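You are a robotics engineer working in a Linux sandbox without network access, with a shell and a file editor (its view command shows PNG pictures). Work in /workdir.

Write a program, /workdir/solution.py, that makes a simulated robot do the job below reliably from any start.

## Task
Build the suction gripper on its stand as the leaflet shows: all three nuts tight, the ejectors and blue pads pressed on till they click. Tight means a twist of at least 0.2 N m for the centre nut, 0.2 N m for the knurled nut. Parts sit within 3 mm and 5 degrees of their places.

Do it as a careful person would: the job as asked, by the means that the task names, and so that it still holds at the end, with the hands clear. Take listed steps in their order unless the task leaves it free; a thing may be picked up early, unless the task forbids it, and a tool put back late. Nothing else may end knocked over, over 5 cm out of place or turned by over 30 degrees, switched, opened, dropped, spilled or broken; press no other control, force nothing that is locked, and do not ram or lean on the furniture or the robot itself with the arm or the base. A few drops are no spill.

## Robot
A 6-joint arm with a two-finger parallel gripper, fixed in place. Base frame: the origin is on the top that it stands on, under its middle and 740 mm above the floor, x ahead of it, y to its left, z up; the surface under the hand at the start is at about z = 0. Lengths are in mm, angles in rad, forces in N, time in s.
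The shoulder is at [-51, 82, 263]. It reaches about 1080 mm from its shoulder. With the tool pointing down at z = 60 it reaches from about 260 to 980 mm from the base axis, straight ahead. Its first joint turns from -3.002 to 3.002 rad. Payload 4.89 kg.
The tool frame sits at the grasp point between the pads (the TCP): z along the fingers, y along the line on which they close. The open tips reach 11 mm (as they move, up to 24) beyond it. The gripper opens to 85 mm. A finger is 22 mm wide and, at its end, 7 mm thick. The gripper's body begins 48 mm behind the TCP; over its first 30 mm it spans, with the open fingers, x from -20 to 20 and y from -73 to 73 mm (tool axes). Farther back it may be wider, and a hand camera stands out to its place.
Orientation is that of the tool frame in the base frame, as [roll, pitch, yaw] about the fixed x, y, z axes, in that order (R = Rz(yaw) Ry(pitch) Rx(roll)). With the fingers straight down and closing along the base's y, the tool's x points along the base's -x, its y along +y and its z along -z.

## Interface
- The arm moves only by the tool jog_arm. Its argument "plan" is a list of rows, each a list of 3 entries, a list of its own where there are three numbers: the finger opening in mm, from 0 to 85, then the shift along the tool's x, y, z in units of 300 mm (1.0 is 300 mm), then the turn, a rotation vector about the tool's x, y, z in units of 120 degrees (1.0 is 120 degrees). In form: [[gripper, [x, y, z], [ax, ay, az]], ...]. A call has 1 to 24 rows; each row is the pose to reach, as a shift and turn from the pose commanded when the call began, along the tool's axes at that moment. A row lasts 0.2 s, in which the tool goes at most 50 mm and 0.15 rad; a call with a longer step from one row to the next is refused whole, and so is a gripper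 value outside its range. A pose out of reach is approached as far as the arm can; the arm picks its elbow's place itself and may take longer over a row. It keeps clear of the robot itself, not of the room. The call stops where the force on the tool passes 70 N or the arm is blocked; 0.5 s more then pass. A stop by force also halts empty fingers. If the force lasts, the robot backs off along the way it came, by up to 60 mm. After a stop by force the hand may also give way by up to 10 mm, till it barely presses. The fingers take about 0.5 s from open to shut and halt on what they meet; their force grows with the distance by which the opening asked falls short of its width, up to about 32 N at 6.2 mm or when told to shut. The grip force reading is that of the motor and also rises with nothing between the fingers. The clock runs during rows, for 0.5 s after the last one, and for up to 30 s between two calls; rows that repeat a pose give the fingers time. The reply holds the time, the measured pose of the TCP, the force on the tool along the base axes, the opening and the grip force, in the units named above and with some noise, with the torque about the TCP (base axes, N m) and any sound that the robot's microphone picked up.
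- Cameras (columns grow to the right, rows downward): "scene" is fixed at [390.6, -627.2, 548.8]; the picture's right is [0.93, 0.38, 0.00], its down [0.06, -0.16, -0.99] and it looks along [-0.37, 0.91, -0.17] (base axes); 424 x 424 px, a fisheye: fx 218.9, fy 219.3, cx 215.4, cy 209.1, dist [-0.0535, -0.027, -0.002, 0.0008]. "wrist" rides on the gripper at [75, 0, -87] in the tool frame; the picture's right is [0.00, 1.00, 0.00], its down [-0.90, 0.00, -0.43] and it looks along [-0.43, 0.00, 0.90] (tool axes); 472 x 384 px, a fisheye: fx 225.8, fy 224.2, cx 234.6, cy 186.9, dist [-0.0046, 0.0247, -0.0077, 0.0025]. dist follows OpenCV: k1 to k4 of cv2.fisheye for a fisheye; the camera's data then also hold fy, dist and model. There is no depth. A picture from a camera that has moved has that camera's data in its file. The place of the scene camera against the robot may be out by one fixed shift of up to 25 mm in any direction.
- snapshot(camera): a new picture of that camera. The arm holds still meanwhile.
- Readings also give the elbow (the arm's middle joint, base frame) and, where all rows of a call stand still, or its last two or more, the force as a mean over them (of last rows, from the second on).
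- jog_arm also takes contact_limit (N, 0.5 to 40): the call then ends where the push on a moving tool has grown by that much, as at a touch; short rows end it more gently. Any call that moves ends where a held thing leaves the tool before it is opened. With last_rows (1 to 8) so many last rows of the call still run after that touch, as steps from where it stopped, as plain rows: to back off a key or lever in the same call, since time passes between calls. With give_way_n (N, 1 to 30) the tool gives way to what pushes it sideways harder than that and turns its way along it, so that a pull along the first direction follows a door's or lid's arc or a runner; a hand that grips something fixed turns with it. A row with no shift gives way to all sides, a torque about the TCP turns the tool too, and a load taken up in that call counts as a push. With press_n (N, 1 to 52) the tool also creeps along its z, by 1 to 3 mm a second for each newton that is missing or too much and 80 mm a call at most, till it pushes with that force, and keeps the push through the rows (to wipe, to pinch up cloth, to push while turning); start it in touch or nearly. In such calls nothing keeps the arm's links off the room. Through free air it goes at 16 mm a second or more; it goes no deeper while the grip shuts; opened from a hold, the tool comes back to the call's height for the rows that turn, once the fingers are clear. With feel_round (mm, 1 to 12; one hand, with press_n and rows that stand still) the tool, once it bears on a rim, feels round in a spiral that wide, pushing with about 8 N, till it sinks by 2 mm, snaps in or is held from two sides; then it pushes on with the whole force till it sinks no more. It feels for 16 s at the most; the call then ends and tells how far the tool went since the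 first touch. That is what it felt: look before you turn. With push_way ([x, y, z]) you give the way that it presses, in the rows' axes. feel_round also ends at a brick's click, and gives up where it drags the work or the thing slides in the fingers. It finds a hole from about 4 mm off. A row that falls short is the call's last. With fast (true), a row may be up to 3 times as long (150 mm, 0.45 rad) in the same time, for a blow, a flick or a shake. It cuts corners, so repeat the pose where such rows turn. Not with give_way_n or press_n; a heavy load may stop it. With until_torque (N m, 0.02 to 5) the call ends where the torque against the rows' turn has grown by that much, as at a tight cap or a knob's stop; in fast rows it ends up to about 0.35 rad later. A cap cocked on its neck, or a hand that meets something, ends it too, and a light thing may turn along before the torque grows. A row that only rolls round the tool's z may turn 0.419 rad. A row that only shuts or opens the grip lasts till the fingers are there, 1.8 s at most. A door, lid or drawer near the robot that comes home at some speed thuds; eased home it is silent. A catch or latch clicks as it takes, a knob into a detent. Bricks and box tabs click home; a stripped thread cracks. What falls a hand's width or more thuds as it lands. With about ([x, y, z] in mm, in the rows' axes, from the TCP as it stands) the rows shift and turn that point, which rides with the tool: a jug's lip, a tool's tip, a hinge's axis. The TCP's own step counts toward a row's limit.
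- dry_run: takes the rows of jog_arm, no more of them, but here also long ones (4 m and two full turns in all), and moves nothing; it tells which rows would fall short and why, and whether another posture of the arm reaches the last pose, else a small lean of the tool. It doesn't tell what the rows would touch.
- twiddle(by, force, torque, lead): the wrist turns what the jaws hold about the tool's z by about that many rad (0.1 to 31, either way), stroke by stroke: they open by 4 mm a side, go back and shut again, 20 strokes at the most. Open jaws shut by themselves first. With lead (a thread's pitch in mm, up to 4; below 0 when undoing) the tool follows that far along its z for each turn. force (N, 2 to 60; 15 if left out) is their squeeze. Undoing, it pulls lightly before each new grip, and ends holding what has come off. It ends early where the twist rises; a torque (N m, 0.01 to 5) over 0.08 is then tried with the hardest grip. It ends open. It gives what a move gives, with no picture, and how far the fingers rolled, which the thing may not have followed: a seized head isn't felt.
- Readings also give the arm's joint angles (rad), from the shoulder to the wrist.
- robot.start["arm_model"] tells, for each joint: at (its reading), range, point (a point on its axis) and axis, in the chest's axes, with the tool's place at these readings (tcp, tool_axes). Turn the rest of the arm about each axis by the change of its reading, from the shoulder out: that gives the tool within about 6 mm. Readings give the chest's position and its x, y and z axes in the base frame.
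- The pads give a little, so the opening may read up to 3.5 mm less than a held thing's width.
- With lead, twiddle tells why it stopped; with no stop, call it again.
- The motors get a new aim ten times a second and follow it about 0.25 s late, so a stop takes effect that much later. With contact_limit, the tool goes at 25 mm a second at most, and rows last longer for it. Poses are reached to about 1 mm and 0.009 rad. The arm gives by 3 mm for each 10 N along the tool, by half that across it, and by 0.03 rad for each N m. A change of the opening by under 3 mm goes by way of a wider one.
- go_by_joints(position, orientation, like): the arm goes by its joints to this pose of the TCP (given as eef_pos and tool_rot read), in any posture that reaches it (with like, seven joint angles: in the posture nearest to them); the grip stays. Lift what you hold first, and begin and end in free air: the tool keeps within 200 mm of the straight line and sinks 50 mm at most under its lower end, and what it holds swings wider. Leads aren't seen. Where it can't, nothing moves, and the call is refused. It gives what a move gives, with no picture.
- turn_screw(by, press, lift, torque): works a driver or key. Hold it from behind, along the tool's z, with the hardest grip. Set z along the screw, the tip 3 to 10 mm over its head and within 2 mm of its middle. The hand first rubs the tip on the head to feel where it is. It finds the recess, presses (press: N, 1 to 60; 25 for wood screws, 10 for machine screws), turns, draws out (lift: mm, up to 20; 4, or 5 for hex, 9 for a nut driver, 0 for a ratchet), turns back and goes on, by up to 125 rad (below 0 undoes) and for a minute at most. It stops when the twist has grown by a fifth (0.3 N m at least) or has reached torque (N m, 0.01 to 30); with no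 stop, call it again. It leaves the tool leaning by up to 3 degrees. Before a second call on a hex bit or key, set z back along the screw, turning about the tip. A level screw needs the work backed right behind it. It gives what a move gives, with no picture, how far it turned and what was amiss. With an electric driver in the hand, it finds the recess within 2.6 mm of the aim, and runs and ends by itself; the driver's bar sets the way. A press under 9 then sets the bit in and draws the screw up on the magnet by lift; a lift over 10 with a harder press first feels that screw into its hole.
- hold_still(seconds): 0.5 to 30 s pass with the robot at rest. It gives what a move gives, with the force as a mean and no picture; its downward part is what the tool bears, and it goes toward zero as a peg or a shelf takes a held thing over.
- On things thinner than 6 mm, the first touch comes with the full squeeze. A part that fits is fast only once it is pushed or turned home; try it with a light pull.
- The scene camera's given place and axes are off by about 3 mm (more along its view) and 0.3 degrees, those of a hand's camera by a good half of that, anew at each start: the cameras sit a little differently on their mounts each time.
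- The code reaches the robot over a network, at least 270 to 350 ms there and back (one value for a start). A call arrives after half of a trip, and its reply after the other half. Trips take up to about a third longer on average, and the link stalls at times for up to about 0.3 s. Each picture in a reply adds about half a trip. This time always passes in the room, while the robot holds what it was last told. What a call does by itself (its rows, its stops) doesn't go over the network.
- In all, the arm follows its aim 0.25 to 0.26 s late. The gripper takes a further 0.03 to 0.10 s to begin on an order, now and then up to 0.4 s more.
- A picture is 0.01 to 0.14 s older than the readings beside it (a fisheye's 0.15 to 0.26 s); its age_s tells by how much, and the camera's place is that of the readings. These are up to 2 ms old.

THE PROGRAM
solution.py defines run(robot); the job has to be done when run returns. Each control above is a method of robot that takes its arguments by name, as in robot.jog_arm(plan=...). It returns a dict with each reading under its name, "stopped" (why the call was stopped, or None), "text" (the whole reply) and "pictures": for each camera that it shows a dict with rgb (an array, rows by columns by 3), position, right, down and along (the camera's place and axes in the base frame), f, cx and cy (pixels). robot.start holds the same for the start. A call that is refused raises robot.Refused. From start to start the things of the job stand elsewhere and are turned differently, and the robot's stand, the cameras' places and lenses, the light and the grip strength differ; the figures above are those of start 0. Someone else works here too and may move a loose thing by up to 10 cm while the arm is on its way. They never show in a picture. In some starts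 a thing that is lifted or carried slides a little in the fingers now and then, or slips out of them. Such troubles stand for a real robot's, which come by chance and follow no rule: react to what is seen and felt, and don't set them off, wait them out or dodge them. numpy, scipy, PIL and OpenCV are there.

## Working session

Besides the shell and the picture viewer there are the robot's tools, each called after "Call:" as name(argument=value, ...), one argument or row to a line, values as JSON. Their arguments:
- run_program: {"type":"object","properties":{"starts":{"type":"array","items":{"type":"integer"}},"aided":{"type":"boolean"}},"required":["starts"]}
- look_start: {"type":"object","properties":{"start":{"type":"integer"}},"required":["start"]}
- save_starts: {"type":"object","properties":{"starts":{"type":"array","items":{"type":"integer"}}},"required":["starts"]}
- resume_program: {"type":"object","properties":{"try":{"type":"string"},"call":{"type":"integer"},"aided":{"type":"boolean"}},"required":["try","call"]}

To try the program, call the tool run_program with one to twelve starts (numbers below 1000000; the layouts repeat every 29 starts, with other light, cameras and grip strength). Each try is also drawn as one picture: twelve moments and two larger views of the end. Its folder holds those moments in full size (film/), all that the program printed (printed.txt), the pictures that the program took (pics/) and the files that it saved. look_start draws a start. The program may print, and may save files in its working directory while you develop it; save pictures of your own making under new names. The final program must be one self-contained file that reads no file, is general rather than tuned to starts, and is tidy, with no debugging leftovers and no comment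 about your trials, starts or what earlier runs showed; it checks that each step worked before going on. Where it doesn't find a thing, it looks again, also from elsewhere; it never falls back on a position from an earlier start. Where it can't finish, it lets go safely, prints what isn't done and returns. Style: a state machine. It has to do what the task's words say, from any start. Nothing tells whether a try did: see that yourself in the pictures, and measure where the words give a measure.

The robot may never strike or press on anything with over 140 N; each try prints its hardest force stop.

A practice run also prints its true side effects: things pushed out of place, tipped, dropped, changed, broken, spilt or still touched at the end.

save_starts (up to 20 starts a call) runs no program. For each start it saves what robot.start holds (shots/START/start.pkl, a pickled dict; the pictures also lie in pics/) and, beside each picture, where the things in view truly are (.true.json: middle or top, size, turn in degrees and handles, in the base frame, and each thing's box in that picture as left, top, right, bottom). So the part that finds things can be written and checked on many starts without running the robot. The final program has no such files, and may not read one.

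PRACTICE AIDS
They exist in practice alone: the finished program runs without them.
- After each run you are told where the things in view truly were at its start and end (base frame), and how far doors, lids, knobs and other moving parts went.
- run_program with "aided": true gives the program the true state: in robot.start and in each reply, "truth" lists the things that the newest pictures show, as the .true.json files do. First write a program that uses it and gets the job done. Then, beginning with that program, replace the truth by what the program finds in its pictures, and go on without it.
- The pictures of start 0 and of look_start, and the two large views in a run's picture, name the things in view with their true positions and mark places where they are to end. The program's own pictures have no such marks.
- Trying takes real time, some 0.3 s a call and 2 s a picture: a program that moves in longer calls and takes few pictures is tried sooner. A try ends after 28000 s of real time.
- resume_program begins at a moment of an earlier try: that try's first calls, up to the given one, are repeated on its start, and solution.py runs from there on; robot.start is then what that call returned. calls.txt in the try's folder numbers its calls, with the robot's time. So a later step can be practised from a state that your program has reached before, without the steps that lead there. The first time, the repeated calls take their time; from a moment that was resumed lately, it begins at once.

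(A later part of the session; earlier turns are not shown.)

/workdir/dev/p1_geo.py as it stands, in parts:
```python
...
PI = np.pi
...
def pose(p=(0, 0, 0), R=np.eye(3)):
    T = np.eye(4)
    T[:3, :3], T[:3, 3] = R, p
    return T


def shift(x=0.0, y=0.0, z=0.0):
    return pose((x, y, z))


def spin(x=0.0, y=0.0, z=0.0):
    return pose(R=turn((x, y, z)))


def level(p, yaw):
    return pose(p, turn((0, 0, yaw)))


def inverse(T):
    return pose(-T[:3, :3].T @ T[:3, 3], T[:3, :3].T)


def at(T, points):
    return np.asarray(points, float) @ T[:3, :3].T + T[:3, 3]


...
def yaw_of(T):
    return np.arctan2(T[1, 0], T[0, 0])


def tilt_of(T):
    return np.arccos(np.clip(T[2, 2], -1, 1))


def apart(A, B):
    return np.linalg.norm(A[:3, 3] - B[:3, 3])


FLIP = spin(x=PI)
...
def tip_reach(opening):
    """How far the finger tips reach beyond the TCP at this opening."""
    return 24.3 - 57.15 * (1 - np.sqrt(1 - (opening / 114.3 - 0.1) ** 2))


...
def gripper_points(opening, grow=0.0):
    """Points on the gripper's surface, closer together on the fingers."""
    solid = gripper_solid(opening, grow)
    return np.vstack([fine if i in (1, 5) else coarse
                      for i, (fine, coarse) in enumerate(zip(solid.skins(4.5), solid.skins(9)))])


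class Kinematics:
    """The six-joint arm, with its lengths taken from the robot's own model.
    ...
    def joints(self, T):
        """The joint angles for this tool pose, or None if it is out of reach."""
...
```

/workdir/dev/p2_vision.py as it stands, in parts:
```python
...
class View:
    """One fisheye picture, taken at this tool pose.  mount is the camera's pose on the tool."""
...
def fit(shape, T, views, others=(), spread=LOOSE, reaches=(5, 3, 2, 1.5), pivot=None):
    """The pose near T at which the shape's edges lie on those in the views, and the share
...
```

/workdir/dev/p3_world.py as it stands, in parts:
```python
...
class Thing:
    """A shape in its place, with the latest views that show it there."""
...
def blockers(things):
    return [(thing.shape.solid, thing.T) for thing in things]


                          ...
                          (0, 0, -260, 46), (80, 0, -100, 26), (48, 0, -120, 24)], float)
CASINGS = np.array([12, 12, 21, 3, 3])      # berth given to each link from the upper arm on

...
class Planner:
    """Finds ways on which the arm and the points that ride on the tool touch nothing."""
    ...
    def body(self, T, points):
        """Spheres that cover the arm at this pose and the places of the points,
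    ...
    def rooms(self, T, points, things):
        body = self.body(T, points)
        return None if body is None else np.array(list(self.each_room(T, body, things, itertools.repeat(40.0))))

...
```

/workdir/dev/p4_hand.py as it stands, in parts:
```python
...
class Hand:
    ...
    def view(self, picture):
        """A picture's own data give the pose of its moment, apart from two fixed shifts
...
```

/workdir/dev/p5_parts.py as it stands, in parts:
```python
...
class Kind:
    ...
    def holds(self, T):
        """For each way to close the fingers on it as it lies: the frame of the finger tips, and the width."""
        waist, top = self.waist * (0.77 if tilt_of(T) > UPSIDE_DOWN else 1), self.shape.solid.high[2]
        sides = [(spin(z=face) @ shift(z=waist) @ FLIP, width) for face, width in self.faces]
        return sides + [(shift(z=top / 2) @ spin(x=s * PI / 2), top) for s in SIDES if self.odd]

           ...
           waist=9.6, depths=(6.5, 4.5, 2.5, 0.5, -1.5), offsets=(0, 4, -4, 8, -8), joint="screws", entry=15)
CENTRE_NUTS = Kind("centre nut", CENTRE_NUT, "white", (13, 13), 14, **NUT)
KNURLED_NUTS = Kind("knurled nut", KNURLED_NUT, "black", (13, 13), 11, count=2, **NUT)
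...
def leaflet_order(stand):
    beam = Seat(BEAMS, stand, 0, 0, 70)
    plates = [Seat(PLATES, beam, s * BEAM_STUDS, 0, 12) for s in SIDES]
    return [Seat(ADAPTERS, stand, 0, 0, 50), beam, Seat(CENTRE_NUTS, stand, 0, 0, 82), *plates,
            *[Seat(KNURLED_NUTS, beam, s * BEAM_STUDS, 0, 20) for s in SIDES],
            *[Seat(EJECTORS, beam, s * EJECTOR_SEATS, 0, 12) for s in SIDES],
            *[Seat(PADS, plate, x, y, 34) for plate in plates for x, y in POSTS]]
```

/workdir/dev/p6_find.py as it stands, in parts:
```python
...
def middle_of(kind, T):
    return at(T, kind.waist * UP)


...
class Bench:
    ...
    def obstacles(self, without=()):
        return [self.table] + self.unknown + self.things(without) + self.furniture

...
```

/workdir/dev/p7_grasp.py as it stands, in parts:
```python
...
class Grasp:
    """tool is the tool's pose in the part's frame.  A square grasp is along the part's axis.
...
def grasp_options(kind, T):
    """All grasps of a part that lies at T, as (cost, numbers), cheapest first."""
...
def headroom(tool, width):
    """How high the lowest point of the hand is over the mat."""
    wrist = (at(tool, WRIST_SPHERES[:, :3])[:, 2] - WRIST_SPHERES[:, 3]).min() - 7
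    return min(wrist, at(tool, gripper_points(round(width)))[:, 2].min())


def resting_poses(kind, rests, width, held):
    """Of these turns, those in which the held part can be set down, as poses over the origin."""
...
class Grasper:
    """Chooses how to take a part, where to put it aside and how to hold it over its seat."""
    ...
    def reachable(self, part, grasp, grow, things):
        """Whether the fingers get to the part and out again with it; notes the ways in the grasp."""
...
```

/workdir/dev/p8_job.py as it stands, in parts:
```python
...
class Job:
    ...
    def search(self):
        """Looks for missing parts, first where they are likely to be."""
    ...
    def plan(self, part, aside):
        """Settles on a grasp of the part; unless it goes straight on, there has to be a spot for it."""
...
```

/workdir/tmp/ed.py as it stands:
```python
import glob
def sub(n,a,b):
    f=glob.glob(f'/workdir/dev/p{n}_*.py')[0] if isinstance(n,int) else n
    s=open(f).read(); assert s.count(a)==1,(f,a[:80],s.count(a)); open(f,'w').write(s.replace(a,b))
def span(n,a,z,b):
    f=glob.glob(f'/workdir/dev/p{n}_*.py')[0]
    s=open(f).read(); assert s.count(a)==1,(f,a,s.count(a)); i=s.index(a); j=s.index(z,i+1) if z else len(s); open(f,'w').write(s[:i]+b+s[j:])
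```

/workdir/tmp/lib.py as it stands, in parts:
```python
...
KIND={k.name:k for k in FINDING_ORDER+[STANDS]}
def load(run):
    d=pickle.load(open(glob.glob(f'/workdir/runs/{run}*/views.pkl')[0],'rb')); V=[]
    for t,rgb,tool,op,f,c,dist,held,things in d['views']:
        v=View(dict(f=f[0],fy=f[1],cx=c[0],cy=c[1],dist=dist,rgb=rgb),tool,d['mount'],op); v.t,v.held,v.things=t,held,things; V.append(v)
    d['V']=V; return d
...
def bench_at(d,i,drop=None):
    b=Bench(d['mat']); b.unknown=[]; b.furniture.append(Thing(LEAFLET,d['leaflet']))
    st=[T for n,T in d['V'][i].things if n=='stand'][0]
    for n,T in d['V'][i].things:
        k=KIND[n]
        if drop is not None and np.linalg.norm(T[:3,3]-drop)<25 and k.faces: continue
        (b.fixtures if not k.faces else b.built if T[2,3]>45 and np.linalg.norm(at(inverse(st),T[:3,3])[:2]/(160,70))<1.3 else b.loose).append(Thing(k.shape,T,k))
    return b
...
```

```bash
cd /workdir && python3 - <<'E'
exec(open('/workdir/tmp/ed.py').read())
sub(3,'CASINGS = np.array([12, 12, 21, 3, 3])      # berth given to each link from the upper arm on','CASINGS = np.array([-17, 8, 21, 3, 3])      # from the upper arm on, how far each link stands out of its spheres')
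E
cat >> tmp/lib.py <<'E'
import types,time
def job_at(d,i,drop=None):
    J=Job.__new__(Job); J.arm=Kinematics(d['start']); b=J.bench=bench_at(d,i,drop)
    J.planner=Planner(J.arm,pose(at(b.mat,(0,-150,250)),FLIP[:3,:3]))
    J.home=level(at(b.mat,(0,-170,330)),yaw_of(b.mat)-PI/2)@FLIP
    J.hand=types.SimpleNamespace(mount=d['mount'],aim=J.home,T=J.home,width=85,opening=85,reply={'joint angles':[0]*7,'time_s':0})
    J.grasper=Grasper(J.planner,b,J.hand); J.seats=leaflet_order([t for t in b.fixtures if t.kind is STANDS][0]); J.hints=[];J.shunned=[];J.bad_spots=[];J.held=None;J.setbacks=0
    for s in J.seats:
        for t in b.built:
            if t.kind is s.kind and apart(t.T,s.goal)<8: s.part=t; s.done=True
    J.seat=next((s for s in J.seats if not s.done),None)
    return J
def show(g,p): return g and 'cost %.1f sq %d flip %d open %d back %d worldlean %d tip %s'%(g.cost,g.square,g.flipped,g.opening,g.back,np.degrees(PI-tilt_of(p.T@g.tool)),at(g.tool,(0,0,tip_reach(g.width))))
E
cat > tmp/t1.py <<'E'
exec(open('/workdir/tmp/lib.py').read())
import collections
d=load('022_start28'); J=job_at(d,169); p=Thing(PAD,shift(830.5,554.7,0),PADS); J.bench.loose.append(p)
print(J.plan(p,False),show(J.grasp,p))
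d=load('022_start19'); V=d['V']; J=job_at(d,46)
p=[t for t in J.bench.loose if t.kind is PLATES]
if not p:
    J=job_at(d,44); p=[t for t in J.bench.loose if t.kind is PLATES]
p=min(p,key=lambda t:t.T[1,3]); print(p.T)
things=J.bench.obstacles([p]); kind=p.kind; holds=kind.holds(p.T); P=J.planner
for fl in (0,1):
    J.arm.flipped=fl; C=collections.Counter()
    for cost, hold, lean, roll, depth, offset, square in grasp_options(kind,p.T):
        frame,width=holds[hold]; width = width * np.cos(roll) + 2 * kind.waist * abs(np.sin(roll))
        tool = frame @ shift(offset) @ spin(y=lean) @ spin(x=roll) @ shift(0, 0, depth - tip_reach(width)); T=p.T@tool
        if J.arm.joints(T) is None: C['ik']+=1; continue
        if P.body(T,np.zeros((0,3))) is None: C['self']+=1; continue
        if headroom(T,width)<1: C['head']+=1; continue
        if J.arm.joints(T@shift(z=-45)) is None or P.body(T@shift(z=-45),np.zeros((0,3))) is None: C['hover']+=1; continue
        r=P.rooms(T,gripper_points(round(width+5),0.3),things+[p])
        if r is None: C['self2']+=1; continue
        if r.min()<1: t=(things+[p])[r.argmin()]; C[t.kind.name if t.kind else 'f%d'%(r.argmin()-len(things))]+=1; continue
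        rests=resting_poses(kind,[pose(R=(FLIP @ inverse(frame))[:3, :3])],width,inverse(tool))
        if not rests: C['norest']+=1; continue
        C['ok']+=1; print(hold,round(lean,2),roll,depth,offset,J.grasper.reachable(p,Grasp(tool,width,round(width+5),False,0,fl,rests),0.3,things))
    print(fl,C)
E
OMP_NUM_THREADS=1 python3 tmp/t1.py | cut -c1-600 | head -50
```

```text
True cost 4.4 sq 0 flip 0 open 32 back 48 worldlean 29 tip [2.75 1.59 9.33]
[[  -0.55   -0.82   -0.16  229.9 ]
 [   0.79   -0.57    0.24 -174.54]
 [  -0.29    0.01    0.96    5.59]
 [   0.      0.      0.      1.  ]]
0 Counter({'ik': 2908, 'head': 956, 'self': 586, 'knurled nut': 54, 'f-2': 44, 'pad plate': 42})
1 Counter({'head': 2043, 'ik': 1178, 'self': 733, 'knurled nut': 254, 'f-2': 196, 'norest': 98, 'pad plate': 88})
```

```bash
cd /workdir && cat dev/p2_vision.py
```

```text
# -------------------------------------------------------------------- vision

ANY = (0, 0, 0)
LIGHT, PALE, DARK = (0.5, 0.3, 0.2), (0.7, -0.2, 0.4), (-0.25, -0.5, -0.25)
RED, GREEN, BLUE, GOLD = (0.5, -0.7, -0.1), (-1.0, 1.0, 0.0), (-0.3, -0.5, 0.8), (0.4, 0.3, -0.8)
HOLE = (-0.8, -0.1, -0.1)


def circle(z, radius, x=0.0, y=0.0):
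    """Points, tangents and outward directions."""
    count = int(np.clip(4 * radius, 14, 80))
    out = np.array([heading(2 * PI * i / count) for i in range(count)])
    return (x, y, z) + radius * out, np.cross(UP, out), out


def segment(begin, end):
    """Points and tangents."""
    begin, end = np.array(begin, float), np.array(end, float)
    length, along = np.linalg.norm(end - begin), unit(end - begin)
    steps = np.linspace(2, length - 2, int(np.clip(length / 2, 8, 60)))
    return begin + steps[:, None] * along, np.tile(along, (len(steps), 1))


class Shape:
    """A solid and the edges that it shows.  A cue is the mix of red, green and
    blue in which the inner side of an edge is the brighter one."""

    def __init__(self, boxes=(), rods=()):
        self.solid = Solid(boxes, rods)
        self.tops, self.corners, self.flanks = np.zeros((0, 14)), np.zeros((0, 9)), np.zeros((0, 7))

    def skin(self):
        return self.solid.skin(7)

    @staticmethod
    def _rows(table, *columns):
        count = len(columns[0])
        return np.vstack([table, np.hstack([np.broadcast_to(c, (count, np.shape(c)[-1])) for c in columns])])

    def ring(self, z, radius, cue, x=0.0, y=0.0, wall=0.0, face=1):
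        """A circle on a top face (or, at -1, a bottom face), with a wall of that height behind it."""
        self.tops = self._rows(self.tops, *circle(z, radius, x, y), cue, [wall, face])
        return self

    def line(self, begin, end, out, cue, wall=0.0):
        self.tops = self._rows(self.tops, *segment(begin, end), out, cue, [wall, 1])
        return self

    def rim(self, z, half_x, half_y, cue, wall=0.0):
        """A rectangle round a top face, with a wall of that height under it."""
        for s in (-1, 1):
            self.line((s * half_x, -half_y, z), (s * half_x, half_y, z), (s, 0, 0), cue, wall)
            self.line((-half_x, s * half_y, z), (half_x, s * half_y, z), (0, s, 0), cue, wall)
        return self

    def flank(self, z0, z1, radius, cue, x=0.0, y=0.0):
        """The two sides of an upright rod."""
        heights = np.linspace(z0, z1, max(3, int((z1 - z0) / 1.5)))
        self.flanks = self._rows(self.flanks, np.outer(heights, UP) + (x, y, 0), [radius], cue)
        return self

    def silhouette(self, cue, pieces):
        """The outline of these pieces of the solid, from whatever side it is seen."""
        for i in pieces:
            (x, y, z), half = self.solid.middle[i], self.solid.half[i]
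            if i >= self.solid.rods:
                corners = [circle(z + s * half[2], half[0], x, y)[:2] for s in (-1, 1)]
                if half[2] > 3:
                    self.flank(z - half[2] + 1, z + half[2] - 1, half[0], cue, x, y)
            else:
                ends = [np.array(signs) for signs in itertools.product((-1, 1), repeat=3)]
                corners = [segment(a * half + (x, y, z), b * half + (x, y, z))
                           for a, b in itertools.combinations(ends, 2) if a @ b == 1]
            for points, along in corners:
                self.corners = self._rows(self.corners, points, along, cue)
        return self

    def _top_edges(self, eye, pixel):
        """A wall that faces the eye has a foot, and a crease that may not show;
        the two are left out where they blur into one."""
        rows = self.tops[unit(eye - self.tops[:, :3])[:, 2] * self.tops[:, 13] > 0.2]
        (wall, face), sight = rows[:, 12:].T, eye - rows[:, :3]
        rows = np.c_[rows[:, :12], np.ones(len(rows))]
        facing = (sight * rows[:, 6:9]).sum(1)
        width = wall * facing / np.hypot(facing, sight[:, 2]) / np.linalg.norm(sight, axis=1) / pixel
        feet, creases = rows[width > 2.8], rows[width > 2.8]
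        feet[:, 2] -= (wall * face)[width > 2.8]
        creases[:, 9:] = 0
        return [rows[width < 0.5], feet, creases]

    def _flank_edges(self, eye):
        toward = (eye - self.flanks[:, :3]) * (1, 1, 0)
        ratio = self.flanks[:, 3:4] / np.maximum(np.linalg.norm(toward, axis=1, keepdims=True), 1e-6)
        seen = ratio[:, 0] < 0.4
        flanks, toward, ratio = self.flanks[seen], unit(toward[seen]), ratio[seen]
        for side in (-1, 1):
            out = ratio * toward + side * np.sqrt(1 - ratio ** 2) * np.cross(UP, toward)
            yield np.column_stack([flanks[:, :3] + flanks[:, 3:4] * out, 0 * out + UP,
                                   out, flanks[:, 4:], np.ones(len(out))])

    def _silhouette_edges(self, eye):
        points = self.corners[:, :3]
        out = unit(np.cross(self.corners[:, 3:6], eye - points))
        left, right = (self.solid.covers(points + s * out, eye) for s in (-0.1, 0.1))
        out[right] *= -1
        return np.column_stack([self.corners[:, :6], out, self.corners[:, 6:], np.ones(len(out))])[left != right]

    def edges(self, eye, pixel):
        """Rows of point, tangent, outward direction, cue and whether the edge has to show."""
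        return np.vstack([*self._top_edges(eye, pixel), *self._flank_edges(eye), self._silhouette_edges(eye)])


def given_pose(picture):
    axes = np.column_stack([picture[k] for k in ("right", "down", "along")])
    return pose(picture["position"], Rotation.from_matrix(axes).as_matrix())


class View:
    """One fisheye picture, taken at this tool pose.  mount is the camera's pose on the tool."""

    def __init__(self, picture, tool, mount, opening):
        self.focal = np.array([picture["f"], picture["fy"]])
        self.centre = np.array([picture["cx"], picture["cy"]])
        self.dist = np.array(picture["dist"])
        self.rgb = np.asarray(picture["rgb"], np.uint8)
        self.tool, self.opening = tool, opening
        self.remount(mount)
        self._slopes = None

    def remount(self, mount):
        self.pose = self.tool @ mount
        self.eye = self.pose[:3, 3]
        self.clear = np.zeros(self.rgb.shape[:2], np.uint8)
        cv2.circle(self.clear, tuple(int(c) for c in self.centre), self.rgb.shape[1] // 2 - 2, 1, -1)
        for skin in gripper_solid(self.opening).skins(20):
            cv2.fillConvexPoly(self.clear, cv2.convexHull(np.int32(self.project(at(self.tool, skin)) + 0.5)), 0)
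        self.clear = cv2.erode(self.clear, np.ones((7, 7)), borderValue=0).astype(bool)

    def _stretch(self, angle):
        square, k = angle * angle, self.dist
        return 1 + square * (k[0] + square * (k[1] + square * (k[2] + square * k[3])))

    def project(self, points, camera=None):
        camera = self.pose if camera is None else camera
        q = (points - camera[:3, 3]) @ camera[:3, :3]
        radius = np.maximum(np.hypot(q[..., 0], q[..., 1]), 1e-9)
        angle = np.minimum(np.arctan2(radius, q[..., 2]), 1.45)
        scale = angle * self._stretch(angle) / radius
        return self.centre + self.focal * q[..., :2] * scale[..., None]

    def rays(self, pixels):
        xy = (np.asarray(pixels, float) - self.centre) / self.focal
        radius = angle = np.maximum(np.linalg.norm(xy, axis=-1, keepdims=True), 1e-9)
        for _ in range(8):
            angle = radius / self._stretch(angle)
        return np.concatenate([xy * np.sin(angle) / radius, np.cos(angle)], -1) @ self.pose[:3, :3].T

    def on_plane(self, pixels, height):
        rays = self.rays(pixels)
        return self.eye + rays * (height - self.eye[2]) / np.minimum(rays[..., 2:], -1e-3)

    def sees(self, points, others=()):
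        """Which points are in the picture and behind neither the gripper nor others."""
        pixels = np.clip(np.int32(self.project(points) + 0.5), 0, np.array(self.clear.shape[::-1]) - 1)
        seen = self.clear[pixels[..., 1], pixels[..., 0]]
        for solid, T in others:
            back = inverse(T)
            local, eye = at(back, points[seen]), at(back, self.eye)
            near = np.linalg.norm(np.cross(unit(local - eye), eye), axis=1) < solid.radius + 2
            if near.any():
                near[near] = solid.hides(local[near], eye)
                seen[seen] = ~near
        return seen

    def colours(self, points):
        return self.sample(self.rgb, self.project(points)).astype(float)

    @staticmethod
    def sample(image, pixels):
        count = pixels.size // 2
        grid = np.resize(pixels.astype(np.float32), (count // 256 + 1, 256, 2))
        values = cv2.remap(image, grid, None, cv2.INTER_CUBIC, borderMode=cv2.BORDER_REPLICATE)
        return values.reshape(-1, 3)[:count].reshape(*pixels.shape[:-1], 3)

    def contrast(self, pixels, normals, cues):
        """Edge strength at pixels (n, m, 2) across normals (n, 2), in grey levels a pixel."""
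        if self._slopes is None:
            smooth = cv2.GaussianBlur(self.rgb.astype(np.float32), (0, 0), 0.5)
            self._slopes = [cv2.Scharr(smooth, -1, *d, scale=1 / 32) for d in ((1, 0), (0, 1))]
        slope = sum(self.sample(s, pixels) * normals[:, None, i, None]
                    for i, s in enumerate(self._slopes))
        return np.where(cues.any(1)[:, None], -np.einsum("nmc,nc->nm", slope, cues),
                        np.sqrt((slope ** 2).mean(2)))


class Outline:
    """The edges of a shape that one view should show, and where it shows them."""

    def __init__(self, shape, T, view, others=()):
        rows = shape.edges(at(inverse(T), view.eye), 1 / view.focal[0])
        rows = rows[view.sees(at(T, rows[:, :3]), [(shape.solid, T), *others])]
        self.view, self.points, self.cues, self.due = view, rows[:, :3], rows[:, 9:12], rows[:, 12] > 0
        self.pixels = view.project(at(T, self.points))
        along = unit(view.project(at(T, self.points + 0.2 * rows[:, 3:6])) - self.pixels)
        out = view.project(at(T, self.points + 0.2 * rows[:, 6:9])) - self.pixels
        normals = along[:, ::-1] * (1, -1)
        self.normals = normals * np.where((normals * out).sum(1) < 0, -1, 1)[:, None]
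        self.found, self.weights = self.pixels, np.zeros(len(rows))

    def search(self, reach):
        """Looks that many pixels to each side of every point for its edge."""
        if not len(self.points):
            return self
        pitch = 0.25 if reach < 2.5 else 0.5
        steps = np.arange(-reach - 0.5, reach + 0.51, pitch)
        strength = self.view.contrast(self.pixels[:, None] + steps[:, None] * self.normals[:, None],
                                      self.normals, self.cues)
        before, here, after = strength[:, :-2], strength[:, 1:-1], strength[:, 2:]
        peaks = np.where((here >= before) & (here > after), np.maximum(here, 0), 0)
        best = (peaks * np.exp(-0.7 * (steps[1:-1] / reach) ** 2)).argmax(1)
        rows = np.arange(len(best))
        before, here, after = before[rows, best], here[rows, best], after[rows, best]
        fine = np.clip(0.5 * (after - before) / np.maximum(2 * here - before - after, 1e-6), -1, 1)
        self.found = self.pixels + (steps[1:-1][best] + pitch * fine)[:, None] * self.normals
        self.weights = np.clip((peaks[rows, best] - 2.5) / 8, 0, 1)
        return self

    def best_shift(self, reach):
        """The share of the outline that meets edges at the best shift within reach, and that shift in pixels."""
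        steps = np.arange(-reach, reach + 1, 1.5)
        shifts, due = np.stack(np.meshgrid(steps, steps), -1).reshape(-1, 2), np.flatnonzero(self.due)[::2]
        if len(due) < 6:
            return 0.0, shifts[0]
        strength = self.view.contrast(self.pixels[due, None] + shifts, self.normals[due], self.cues[due])
        shares = np.clip(strength / 10, -0.3, 1).sum(0) / max(len(due), 12)
        return shares.max(), shifts[shares.argmax()]

    def misses(self, T, camera=None):
        return ((self.view.project(at(T, self.points), camera) - self.found) * self.normals).sum(-1)

    def slopes(self, T, pivot):
        """How the misses change with each of the six steps of a pivot that carries T."""
        moved = np.array([at(pivot @ step @ inverse(pivot) @ T, self.points) for step in SMALL_STEPS])
        return ((self.view.project(moved) - self.pixels) * self.normals).sum(-1).T / SMALL


SMALL = FIXED = 1e-5
SMALL_STEPS = [nudged(np.eye(4), step) for step in SMALL * np.eye(6)]
LOOSE = np.array([20, 20, 20, 0.3, 0.3, 0.3])


def solve(misses, slopes, weights, scale, off, spread):
    """The step that best cancels the misses (pixels), discounting those beyond scale,
    for unknowns that stand at off and are expected within spread of zero."""
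    stiffness = (0.5 / np.asarray(spread, float)) ** 2
    step = np.zeros(len(off))
    for _ in range(5):
        trust = weights / (1 + ((misses + slopes @ step) / scale) ** 2) ** 2
        step = -np.linalg.solve(slopes.T @ (trust[:, None] * slopes) + np.diag(stiffness),
                                slopes.T @ (trust * misses) + stiffness * off)
    return step


def fit(shape, T, views, others=(), spread=LOOSE, reaches=(5, 3, 2, 1.5), pivot=None):
    """The pose near T at which the shape's edges lie on those in the views, and the share
    of its edges found there.  spread is the play in the axes of the pivot, level if not given."""
    pivot = anchor = level(T[:3, 3], yaw_of(T)) if pivot is None else pivot
    carried = inverse(pivot) @ T
    for reach in reaches:
        outlines = [Outline(shape, T, view, others).search(reach) for view in views]
        weights = np.concatenate([o.weights for o in outlines])
        if weights.sum() < 6:
            return T, 0.0
        misses = np.concatenate([o.misses(T) for o in outlines])
        slopes = np.vstack([o.slopes(T, pivot) for o in outlines])
        pivot = nudged(pivot, solve(misses, slopes, weights, 0.55 * reach, gap(anchor, pivot), spread))
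        T = pivot @ carried
    hits = np.concatenate([(np.minimum(2 * o.weights, 1) * (np.abs(o.misses(T)) < 0.8))[o.due] for o in outlines])
    return T, hits.sum() / max(len(hits), 25)


def calibrate(shape, T, views, mount):
    """The camera's pose on the tool and the pose of a level shape, from views of it."""
    first_mount, first_T = mount, T
    spread = np.array([5, 5, 6, 0.006, 0.006, 0.006, 20, 20, FIXED, FIXED, FIXED, 0.2])
    for reach in (8, 6, 4, 3, 2, 1.5, 1.5):
        outlines = [Outline(shape, T, view).search(reach) for view in views]
        misses = np.concatenate([o.misses(T) for o in outlines])
        by_mount = [np.concatenate([o.misses(T, o.view.pose @ step) for o in outlines]) for step in SMALL_STEPS]
        slopes = np.hstack([(np.array(by_mount) - misses).T / SMALL, np.vstack([o.slopes(T, T) for o in outlines])])
        weights = np.concatenate([o.weights for o in outlines])
        step = solve(misses, slopes, weights, 0.55 * reach, np.r_[gap(first_mount, mount), gap(first_T, T)], spread)
        mount, T = nudged(mount, step[:6]), nudged(T, step[6:])
        for view in views:
            view.remount(mount)
    return mount, T, np.average(np.abs(misses) < 0.8, weights=weights)
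```

```bash
cd /workdir && cat > tmp/holds.py <<'E'
exec(open('/workdir/tmp/lib.py').read())
import re
out=[]
for run in sorted(glob.glob('/workdir/runs/02[02]_start*/views.pkl')):
    name=run.split('/')[-2]; d=load(name+'/'[:0]) if False else None
    d=pickle.load(open(run,'rb')); V=[]
    if not any(d.get('truths',[])): continue
    L=open(run.replace('views.pkl','log.txt')).read().splitlines(); kind=None; first=False
    for k,l in enumerate(L):
        m=re.search(r'plan (.*?) \[',l)
        if m and 'False cpu' not in l: kind=m.group(1); sq='sq 1' in l
        if 'grip 0' in l: first=True
        m=re.search(r'hold q (\S+) .* mid \[(.*?)\]',l)
        if m:
            i=int([x for x in L[k-3:k] if ' look ' in x][-1].split()[-1]); t,rgb,tool,op,f,c,dist,held,things=d['views'][i]
            mid=np.array(m.group(2).split(),float); tr=[x for x in d['truths'][i] or [] if kind.split()[-1] in x['name'] and ('plate' in x['name'])==('plate' in kind)]
            if tr:
                c0=min(tr,key=lambda x:np.linalg.norm(x['centre']-tool[:3,3])); p=at(inverse(tool),c0['centre'])
                out.append(dict(run=name,i=i,kind=kind,sq=sq,first=first,q=float(m.group(1)),mid=mid,true=p,tilt=c0['tilt'],view=(rgb,tool,op,f,c,dist,d['mount']),held=held,things=things))
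            first=False
pickle.dump(out,open('/workdir/tmp/holds.pkl','wb'))
for kind,dz in (('pad',4.65),('knurled nut',-0-(-2.6)),('centre nut',2.6),('ejector',-4.75)):
    for first in (1,0):
        R=[o for o in out if o['kind']==kind and o['sq'] and o['first']==first]
        E=np.array([o['mid']+(0,0,dz)-o['true'] for o in R])
        print(kind,first,len(R),'med',np.median(E,0),'sd',E.std(0),'q',np.percentile([o['q'] for o in R],[5,25,50]))
        for o,e in zip(R,E):
            if np.abs(e-np.median(E,0)).max()>1.6: print('     ',o['run'],o['i'],o['q'],e,'true',o['true'],o['tilt'])
E
OMP_NUM_THREADS=1 python3 tmp/holds.py | cut -c1-200 | head -70
```

```text
pad 1 137 med [-0.73 -0.16  0.62] sd [0.49 0.35 0.43] q [0.51 0.7  0.79]
      022_start5 84 0.84 [ 0.41 -0.27 -1.21] true [ 0.51  0.18 20.28] 1
pad 0 152 med [-0.81 -0.17  0.54] sd [1.32 5.45 9.11] q [0.4  0.7  0.77]
      020_start14 111 0.97 [ 13.39  67.06 -40.71] true [-15.23 -67.57  72.79] 0
      020_start7 103 0.0 [ 1.42 -0.18 40.39] true [ -1.23  -0.06 -20.64] 10
      020_start7 104 0.0 [ 1.53 -0.46 40.61] true [ -1.34   0.22 -20.86] 10
      020_start7 105 0.0 [ 1.33 -0.56 40.7 ] true [ -1.14   0.32 -20.95] 10
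      020_start7 106 0.0 [ 1.14 -0.35 40.61] true [ -0.95   0.11 -20.86] 9
      020_start7 107 0.0 [ 1.09 -1.04 40.36] true [ -0.9    0.8  -20.61] 9
      020_start7 108 0.0 [ 0.86 -1.13 40.55] true [ -0.67   0.89 -20.8 ] 9
      020_start7 109 0.0 [ 2.15 -0.39 40.97] true [ -1.96   0.15 -21.22] 9
      022_start0 115 0.47 [-0.1   0.69 -1.23] true [ 0.92 -0.69 20.87] 0
      022_start0 119 0.78 [-1.08  0.01  2.89] true [-0.76 -0.01 19.28] 0
      022_start11 106 0.55 [-1.62 -0.18  2.71] true [ 0.29  0.19 18.84] 0
      022_start11 122 0.76 [-1.55 -0.17  2.57] true [ 0.24 -0.12 19.75] 0
knurled nut 1 38 med [-0.61  0.02  0.68] sd [0.53 0.38 0.55] q [0.5  0.72 0.86]
knurled nut 0 45 med [-0.52 -0.2   0.43] sd [0.61 0.41 0.6 ] q [0.67 0.9  0.97]
      020_start17 90 0.97 [-2.28 -0.06  1.72] true [ 1.1  -0.03 19.42] 5
centre nut 1 19 med [-0.71 -0.09  0.47] sd [0.35 0.41 0.42] q [0.73 0.83 0.89]
centre nut 0 18 med [-0.81 -0.17  0.31] sd [0.39 0.41 0.58] q [0.89 0.93 0.95]
      020_start17 63 0.81 [-1.72 -0.49  2.36] true [ 1.14  0.35 17.29] 0
ejector 1 35 med [-0.26 -0.4   0.13] sd [0.43 0.44 0.23] q [0.54 0.73 0.79]
ejector 0 40 med [-0.4  -0.29  0.21] sd [0.37 0.39 0.44] q [0.66 0.76 0.82]
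```

```bash
cd /workdir && cat > tmp/t1.py <<'E'
exec(open('/workdir/tmp/lib.py').read())
O=pickle.load(open('/workdir/tmp/holds.pkl','rb'))
for o in O:
    if o['first']: f=o; last=o; continue
    dlt=o['true']-last['true']; 
    if np.abs(dlt).max()>1.7 and o['kind'] not in ('cross beam','pad plate'): print(o['run'],o['i'],o['kind'],o['sq'],'true',dlt,'est',o['mid']-last['mid'],'q',o['q'],'tilt',last['tilt'],o['tilt'])
    last=o
print(len(O))
E
OMP_NUM_THREADS=1 python3 tmp/t1.py | cut -c1-200 | head -70; grep -h "slipped" runs/02[02]*/log.txt | cut -c1-100
```

```text
020_start14 110 pad True true [-1.42 -1.02 12.19] est [-2.1  -0.1  12.12] q 1.0 tilt 0 7
020_start14 111 pad True true [-15.35 -67.1   41.39] est [ 0.    0.   -0.09] q 0.97 tilt 7 0
020_start7 90 ejector True true [-0.81  0.27 12.96] est [-0.06  0.28 12.46] q 0.83 tilt 1 0
020_start7 99 ejector True true [ 0.24 -0.3   1.82] est [0.   0.13 2.01] q 0.79 tilt 0 0
020_start7 103 pad True true [ -2.19  -0.07 -39.73] est [0. 0. 0.] q 0.0 tilt 0 10
022_start1 69 centre nut False true [-1.89 -0.98  0.63] est [-0.01 -0.26 -0.83] q 0.38 tilt 180 90
022_start11 98 ejector True true [ 0.27 -0.13  2.65] est [ 0.   -0.24  3.41] q 0.82 tilt 0 1
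022_start2 98 pad True true [ 1.    0.09 11.35] est [ 0.39  0.22 10.2 ] q 1.0 tilt 0 15
022_start2 99 pad True true [-1.15  0.35 -3.51] est [ 0.    0.07 -3.95] q 1.0 tilt 15 1
889
  110.8 SAY put_aside: the pad plate slipped out of the fingers
  534.5 SAY put_on: the pad plate slipped out of the fingers
  631.0 SAY pick: the pad plate slipped out of the fingers
  656.1 SAY put_on: the pad plate slipped out of the fingers
  249.7 SAY put_on: the cross beam slipped out of the fingers
  279.7 SAY put_on: the flange adapter slipped out of the fingers
  623.5 SAY put_on: the pad plate slipped out of the fingers
  714.9 SAY put_on: the knurled nut slipped out of the fingers
  384.7 SAY put_on: the centre nut slipped out of the fingers
  560.9 SAY put_on: the pad plate slipped out of the fingers
  239.5 SAY put_aside: the cross beam slipped out of the fingers
  193.4 SAY put_aside: the knurled nut slipped out of the fingers
  664.2 SAY pick: the pad plate slipped out of the fingers
```

```bash
cd /workdir && cat > tmp/hold2.py <<'E'
exec(open('/workdir/tmp/lib.py').read())
O=pickle.load(open('/workdir/tmp/holds.pkl','rb'))
def mkview(o,gain):
    rgb,tool,op,f,c,dist,mount=o['view']
    v=View(dict(f=f[0],fy=f[1],cx=c[0],cy=c[1],dist=dist,rgb=rgb),tool,mount,op)
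    if gain:
        smooth = cv2.GaussianBlur(v.rgb.astype(np.float32), (0, 0), 0.5)
        g=np.clip(gain[0]/ (cv2.GaussianBlur(smooth.max(2),(0,0),gain[2])+1),1,gain[1])[...,None]
        v._slopes=[g*cv2.Scharr(smooth, -1, *d, scale=1 / 32) for d in ((1, 0), (0, 1))]
    return v
def measure(view,kind,held,lifted,things,px):
    T=view.tool@held; pivot = pose(middle_of(kind, T), view.tool[:3, :3])
    others = blockers(Thing(KIND[n].shape,S) for n,S in things if apart(S, T) < 200 and apart(S,T)>8)
    def best_fit(play, guesses):
        starts = (pivot @ shift(z=z) @ spin(y=tip) @ inverse(pivot) @ T for z, tip in guesses)
        return max((fit(kind.shape, start, [view], others, play, (6, 4, 2, 1.5), pivot) for start in starts), key=lambda pair: pair[1])
    play = (px, 0.5, 5, FIXED, FIXED, 0.03) if lifted else (3, 0.5, FIXED, FIXED, FIXED, 0.03)
    found, score = best_fit(play, [(0, 0)])
    return (inverse(view.tool)@found if score>0.35 else held),score
for gain,px in ((None,FIXED),((100,3,4),FIXED),((130,4,3),FIXED),((100,3,4),0.1)):
    print('gain',gain,px); R=[]
    for o in O:
        kind=KIND[o['kind']]
        if kind.leans or not o['sq'] or kind is ADAPTERS or (o['run']=='020_start7' and 102<o['i']<110) or (o['run'],o['i'])==('020_start14',111): continue
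        if o['first']: held=o['held']
        held,q=measure(mkview(o,gain),kind,held,not o['first'],o['things'],px)
        cz={'pad':10.35,'ejector':17.75}.get(kind.name,7)
        R.append((kind.name,o['first'],q,at(held,(0,0,cz))-o['true'],o['run'],o['i']))
    for k in ('pad','knurled nut','centre nut','ejector'):
        for first in (1,0):
            r=[x for x in R if x[0]==k and x[1]==first]; E=np.array([x[3] for x in r]); m=np.median(E,0)
            print('  ',k,first,'med',m,'sd',np.clip(E-m,-2,2).std(0),'q',np.percentile([x[2] for x in r],[0,5,25,50]),[(x[4][4:],x[5],round(x[2],2),(x[3]-m).round(1).tolist()) for x in r if np.abs(x[3]-m).max()>1.7])
E
OMP_NUM_THREADS=1 python3 tmp/hold2.py | cut -c1-420 | head -70
```

```text
gain None 1e-05
   pad 1 med [-0.73 -0.16  0.62] sd [0.49 0.35 0.43] q [0.   0.5  0.7  0.79] [('start5', 84, np.float64(0.84), [1.1, -0.1, -1.8])]
   pad 0 med [-0.8  -0.15  0.49] sd [0.52 0.41 0.67] q [0.   0.43 0.68 0.76] [('start14', 110, 0.0, [1.0, 0.2, -11.8]), ('start17', 132, np.float64(0.43), [1.2, -0.7, -1.8]), ('start0', 115, np.float64(0.47), [0.7, 0.8, -1.7]), ('start2', 98, 0.0, [-1.6, 0.0, -11.2]), ('start2', 99, 0.0, [-0.5, -0.3, -7.7]), ('start8', 121, np.float64(0.4), [1.1, -0.3, -2.2])]
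   knurled nut 1 med [-0.61  0.02  0.68] sd [0.53 0.37 0.55] q [0.5  0.5  0.72 0.86] []
   knurled nut 0 med [-0.46 -0.2   0.56] sd [0.5  0.4  0.37] q [0.47 0.49 0.65 0.9 ] []
   centre nut 1 med [-0.71 -0.09  0.47] sd [0.35 0.41 0.42] q [0.72 0.73 0.83 0.89] []
   centre nut 0 med [-0.81 -0.17  0.31] sd [0.39 0.41 0.57] q [0.81 0.89 0.93 0.95] [('start17', 63, np.float64(0.81), [-0.9, -0.3, 2.0])]
   ejector 1 med [-0.26 -0.41  0.13] sd [0.43 0.44 0.23] q [0.41 0.54 0.73 0.79] []
   ejector 0 med [-0.36 -0.3   0.2 ] sd [0.37 0.41 0.61] q [0.12 0.58 0.74 0.81] [('start7', 90, np.float64(0.21), [-0.3, -0.5, -12.5]), ('start7', 91, np.float64(0.12), [-0.0, -0.6, -12.0])]
gain (100, 3, 4) 1e-05
   pad 1 med [-0.67 -0.18  0.62] sd [0.49 0.36 0.43] q [0.46 0.64 0.8  0.84] [('start5', 84, np.float64(0.88), [1.2, -0.1, -1.8])]
   pad 0 med [-0.75 -0.18  0.49] sd [0.5  0.43 0.63] q [0.   0.42 0.69 0.79] [('start14', 110, 0.0, [0.9, 0.3, -11.8]), ('start17', 132, np.float64(0.43), [1.3, -0.8, -2.0]), ('start2', 98, 0.0, [-1.7, 0.1, -11.2]), ('start2', 99, 0.0, [-0.5, -0.3, -7.7])]
   knurled nut 1 med [-0.84  0.    0.68] sd [0.52 0.51 0.55] q [0.48 0.5  0.62 0.89] []
   knurled nut 0 med [-0.7  -0.23  0.71] sd [0.48 0.43 0.47] q [0.47 0.49 0.65 0.87] []
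   centre nut 1 med [-0.7  -0.07  0.47] sd [0.36 0.41 0.42] q [0.71 0.72 0.83 0.89] []
   centre nut 0 med [-0.8  -0.17  0.3 ] sd [0.4  0.42 0.57] q [0.81 0.89 0.93 0.95] [('start17', 63, np.float64(0.81), [-0.9, -0.3, 2.1])]
   ejector 1 med [-0.25 -0.51  0.13] sd [0.43 0.44 0.23] q [0.62 0.67 0.74 0.79] []
   ejector 0 med [-0.39 -0.26  0.17] sd [0.37 0.39 0.61] q [0.13 0.63 0.75 0.83] [('start7', 90, np.float64(0.18), [-0.2, -0.5, -12.4]), ('start7', 91, np.float64(0.13), [0.0, -0.6, -12.0])]
gain (130, 4, 3) 1e-05
   pad 1 med [-0.65 -0.18  0.62] sd [0.51 0.36 0.43] q [0.44 0.71 0.8  0.84] [('start5', 84, np.float64(0.88), [1.2, -0.1, -1.8])]
   pad 0 med [-0.73 -0.18  0.55] sd [0.51 0.44 0.65] q [0.   0.44 0.64 0.76] [('start14', 110, 0.0, [0.9, 0.3, -11.9]), ('start17', 132, np.float64(0.44), [1.3, -0.7, -1.9]), ('start11', 126, np.float64(0.72), [-0.0, -0.6, 1.8]), ('start2', 98, 0.0, [-1.6, 0.1, -11.2]), ('start2', 99, 0.0, [-0.5, -0.3, -7.7])]
   knurled nut 1 med [-0.85 -0.    0.68] sd [0.52 0.51 0.55] q [0.47 0.48 0.54 0.83] []
   knurled nut 0 med [-0.71 -0.18  0.9 ] sd [0.51 0.4  0.52] q [0.47 0.48 0.53 0.68] []
   centre nut 1 med [-0.69 -0.06  0.47] sd [0.36 0.41 0.42] q [0.72 0.72 0.84 0.91] []
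   centre nut 0 med [-0.78 -0.17  0.32] sd [0.39 0.41 0.57] q [0.81 0.87 0.92 0.95] [('start17', 63, np.float64(0.81), [-0.9, -0.3, 2.1])]
   ejector 1 med [-0.25 -0.5   0.13] sd [0.43 0.45 0.23] q [0.64 0.68 0.73 0.78] []
   ejector 0 med [-0.39 -0.26  0.16] sd [0.37 0.39 0.61] q [0.13 0.59 0.73 0.81] [('start7', 90, np.float64(0.17), [-0.2, -0.5, -12.4]), ('start7', 91, np.float64(0.13), [0.0, -0.6, -11.9])]
gain (100, 3, 4) 0.1
   pad 1 med [-0.67 -0.18  0.62] sd [0.49 0.36 0.43] q [0.46 0.64 0.8  0.84] [('start5', 84, np.float64(0.88), [1.2, -0.1, -1.8])]
   pad 0 med [-0.75 -0.17  0.49] sd [0.5  0.43 0.63] q [0.   0.44 0.69 0.8 ] [('start14', 110, 0.0, [0.9, 0.3, -11.8]), ('start17', 132, np.float64(0.43), [1.2, -0.7, -1.9]), ('start2', 98, 0.0, [-1.7, 0.1, -11.2]), ('start2', 99, 0.0, [-0.5, -0.3, -7.7])]
   knurled nut 1 med [-0.84  0.    0.68] sd [0.52 0.51 0.55] q [0.48 0.5  0.62 0.89] []
   knurled nut 0 med [-0.78 -0.23  0.79] sd [0.49 0.42 0.47] q [0.48 0.49 0.66 0.91] []
   centre nut 1 med [-0.7  -0.07  0.47] sd [0.36 0.41 0.42] q [0.71 0.72 0.83 0.89] []
   centre nut 0 med [-0.83 -0.17  0.31] sd [0.39 0.41 0.57] q [0.81 0.87 0.93 0.95] [('start17', 63, np.float64(0.81), [-0.9, -0.3, 2.0])]
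   ejector 1 med [-0.25 -0.51  0.13] sd [0.43 0.44 0.23] q [0.62 0.67 0.74 0.79] []
   ejector 0 med [-0.48 -0.25  0.32] sd [0.37 0.39 0.61] q [0.13 0.64 0.78 0.84] [('start7', 90, np.float64(0.2), [-0.1, -0.5, -12.6]), ('start7', 91, np.float64(0.13), [0.1, -0.6, -12.1])]
```

```bash
cd /workdir && for s in 1 8; do n=$(grep -n "didn't close" runs/022_start$s/log.txt | head -1 | cut -d: -f1); sed -n $((n-7)),$((n+14))p runs/022_start$s/log.txt | cut -c1-200 | grep -v " look\|settle"; echo; done; n=$(grep -n "met something" runs/022_start0/log.txt | head -1 | cut -d: -f1); sed -n $((n-7)),$((n+60))p runs/022_start0/log.txt | grep -v "hardest\| look\|settle" | cut -c1-200; for k in "flange adapter" "cross beam" "pad plate"; do grep -h -B1 "the $k is on" runs/02[02]*/log.txt | grep height | awk '{printf "%.1f ",$3}'; echo; done
```

```text
  172.4 plan cross beam [409.55 515.75  10.37] tilt 31 aside False ('cost 5.0 sq 0 flip 0 open 54 back 48 worldlean 19', 'tip', array([0.  , 0.2 , 5.02])) cpu 1.0
  179.0   refresh True [-0.02 -0.11  0.03  0.26 -0.   -0.01]
  186.6   feel [ 0.65 -0.86 -0.16]
  189.1     reply ['stopped in row 1: the held thing left the tool; the commanded pose is now the measured one']
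  189.1   grip 0 0.2 [ 1.01 -1.65 15.12]
  192.3 SAY pick: the fingers didn't close on the cross beam
  193.8 plan cross beam [409.63 515.73  10.46] tilt 31 aside False ('cost 5.0 sq 0 flip 0 open 54 back 48 worldlean 19', 'tip', array([0.  , 0.2 , 5.02])) cpu 1.1
  203.1   refresh False [0. 0. 0. 0. 0. 0.]
  203.1 SAY pick: the cross beam isn't where it was
  211.9   detect 2 [('cross beam', array([380.82, 517.73,  -1.11]), 2)]
  211.9 plan cross beam [380.82 517.73  -1.11] tilt 2 aside False ('cost 0.5 sq 1 flip 0 open 52 back 48 worldlean 1', 'tip', array([0. , 0. , 3.5])) cpu 0.1
  224.0   refresh True [ 0.01  0.39  0.74  0.61  0.02 -0.01]
  229.3   feel [-0.09 -0.34 -0.39]
  231.0   grip 0 39.9 [-0.36 -0.77  2.15]

  275.1 SAY the flange adapter is on
  275.1 plan cross beam [344.98 486.79  12.08] tilt 35 aside False ('cost 4.9 sq 0 flip 0 open 54 back 48 worldlean 23', 'tip', array([ 0.  , -0.2 ,  5.02])) cpu 0.4
  280.2   refresh True [-0.22  0.52  0.56  0.35  0.2  -0.17]
  285.3   feel [ 1.49  0.52 -0.56]
  287.2   grip 0 21.4 [ 1.85 -2.62 14.16]
  290.9 SAY pick: the fingers didn't close on the cross beam
  290.9 plan cross beam [345.16 486.96  12.83] tilt 35 aside False ('cost 4.2 sq 1 flip 0 open 45 back 48 worldlean 35', 'tip', array([-20. ,   0. ,   6.5])) cpu 0.2
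  292.4   refresh False [0. 0. 0. 0. 0. 0.]
  292.4 SAY pick: the cross beam isn't where it was
  300.8   detect 2 [('cross beam', array([336.56, 492.18,   1.74]), 9)]
  300.8 plan cross beam [336.56 492.18   1.74] tilt 9 aside False ('cost 1.1 sq 1 flip 0 open 52 back 48 worldlean 8', 'tip', array([0., 0., 5.])) cpu 0.2
  306.4   refresh True [ 0.21 -0.52  0.92 -0.5   0.08  0.05]
  310.4   feel [ 1.52 -0.11  0.08]
  312.1   grip 0 40.0 [-0.1  -0.14  0.43]

  237.2 plan pad [704.51 321.58   6.06] tilt 73 aside True ('cost 6.8 sq 0 flip 0 open 25 back 48 worldlean 29', 'tip', array([ 0.  , -2.78, 12.13])) cpu 1.2
  242.8   refresh True [-0.2   0.01 -0.04 -0.   -0.34 -0.1 ]
  247.4   feel touched [ -0.42   0.35 -10.73]
  249.1 SAY pick: the fingers met something beside the pad
  250.8 plan pad [704.55 321.38   6.06] tilt 73 aside True ('cost 9.8 sq 0 flip 0 open 25 back 48 worldlean 29', 'tip', array([0.  , 0.09, 9.34])) cpu 1.0
  253.0   refresh True [ 0.33 -0.07  0.22 -0.   -0.01 -0.  ]
  258.7   feel touched [-0.52  1.22 -9.81]
  260.3 SAY pick: the fingers met something beside the pad
  261.8 plan pad [704.64 321.77   6.06] tilt 73 aside True ('cost 10.8 sq 0 flip 0 open 25 back 48 worldlean 29', 'tip', array([ 0.  , -2.78, 12.13])) cpu 1.1
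  264.1   refresh True [-0.27 -0.    0.   -0.    0.38  0.11]
  269.6   feel touched [ -0.43  -0.4  -10.51]
  271.3 SAY pick: the fingers met something beside the pad
  272.8 plan pad [704.74 321.52   6.06] tilt 73 aside True ('cost 11.0 sq 0 flip 0 open 25 back 48 worldlean 24', 'tip', array([ 0.31,  1.15, 10.9 ])) cpu 1.0
  280.4   refresh True [ 0.32  0.18 -0.61 -0.    0.07  0.02]
  285.6   feel [ 0.67  0.63 -1.13]
  286.8   grip 0 20.2 [-0.22  0.95  2.93]
  286.8   hold q 0.68 change [0.12 0.16 0.   0.   0.   0.03] mid [ 3.21 -0.16 23.77] w 20.2
  289.2   feel [-0.05  0.59 -0.23]
  295.0   hold q 1.00 change [  6.56  -0.01  -4.08   0.14 -10.11  -0.55] mid [ 1.59 -0.09 28.01] w 20.2
  299.1   feel touched [ 1.16  0.35 -1.92]
  302.1   refresh True [ 1.94  3.39  0.   -0.    0.    0.  ]
  302.1 SAY put the pad aside
  302.1 plan flange adapter [430.81 134.26  -0.  ] tilt 0 aside False ('cost 0.0 sq 1 flip 0 open 68 back 48 worldlean 0', 'tip', array([0., 0., 4.])) cpu 0.4
  310.7   refresh True [-0.45 -0.2  -0.    0.    0.   -0.54]
  316.4   feel [ 0.53  0.49 -0.12]
  318.2   grip 0 56.4 [ 0.09 -0.22  0.08]
  318.2   hold q 0.67 change [-0.4  -0.08 -0.    0.   -0.   -0.48] mid [-0.13  0.08 14.  ] w 56.4
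  320.6   feel [-0.34 -0.76  0.38]
  323.0   hold q 0.62 change [ 0.   -0.14 -0.58  0.   -0.    0.27] mid [-0.13  0.22 14.58] w 56.4
  327.4   press 10 {} off [ 0.38  0.17 26.23] tilt 0.2 yaw 0.3 F [-0.16  0.28 -0.9 ]
  329.8   press 10 {} off [ 0.38  0.31 -0.57] tilt 0.2 yaw 0.3 F [-0.42  0.18 -0.84]
  331.1   press 2 {} off [ 0.47  0.31 -0.57] tilt 0.2 yaw 0.3 F [-0.14  0.16 -0.05]
  334.5   height -1.117450946277934
  334.5 SAY the flange adapter is on
  334.5 plan cross beam [482.8   24.97   8.31] tilt 4 aside False ('cost 0.1 sq 1 flip 0 open 52 back 48 worldlean 3', 'tip', array([ 0., -0.,  2.])) cpu 0.1
  339.3   refresh True [-0.1  -0.31  0.51 -0.75  0.04  0.01]
  344.7   feel [ 0.89 -0.01 -0.79]
  346.5   grip 0 40.1 [-0.05 -0.14  0.62]
  346.5   hold q 1.00 change [-0.15  0.38 -0.47  1.04 -0.2  -0.04] mid [-0.67 -0.02 19.76] w 40.1
  348.9   feel [ 0.4   0.18 -1.27]
  352.0   hold q 0.97 change [ 0.02  0.02 -0.04  0.07  0.16  0.  ] mid [-0.75 -0.01 19.79] w 40.1
  358.6   press 10 {} off [-0.18 -0.03  3.11] tilt 0.2 yaw -0.1 F [ 0.28  0.74 -4.08]
  361.0   press 10 {} off [ 0.67 -0.24 -0.69] tilt 0.1 yaw 0.1 F [-0.23  1.15  4.34]
  362.3   press 2 {} off [-0.32  0.04 -0.89] tilt 0.1 yaw 0.1 F [ 1.19 -0.41  1.38]
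-1.3 -1.9 -1.3 -2.0 -1.5 -1.5 -1.1 -1.6 -1.2 -1.7 -2.0 -1.0 -1.1 -2.3 -1.5 -1.4 -1.0 -1.5 
-0.3 -0.9 -0.1 -0.1 -0.1 -0.1 0.4 -0.1 -0.2 0.3 -0.1 0.7 -0.4 0.0 -0.3 -0.0 -0.4 -0.3 
-0.6 -0.8 -1.0 -0.9 -1.1 -0.5 -0.8 -1.3 -0.5 -0.5 -0.3 -1.0 -0.7 -0.0 -0.8 -1.0 -0.5 -0.9 -0.7 -1.0 -1.2 -0.8 -0.9 -0.7 -0.7 -0.8 -0.9 -0.7 -0.7 -0.6 -0.7 0.0 -0.1 -0.7 -0.6 
```

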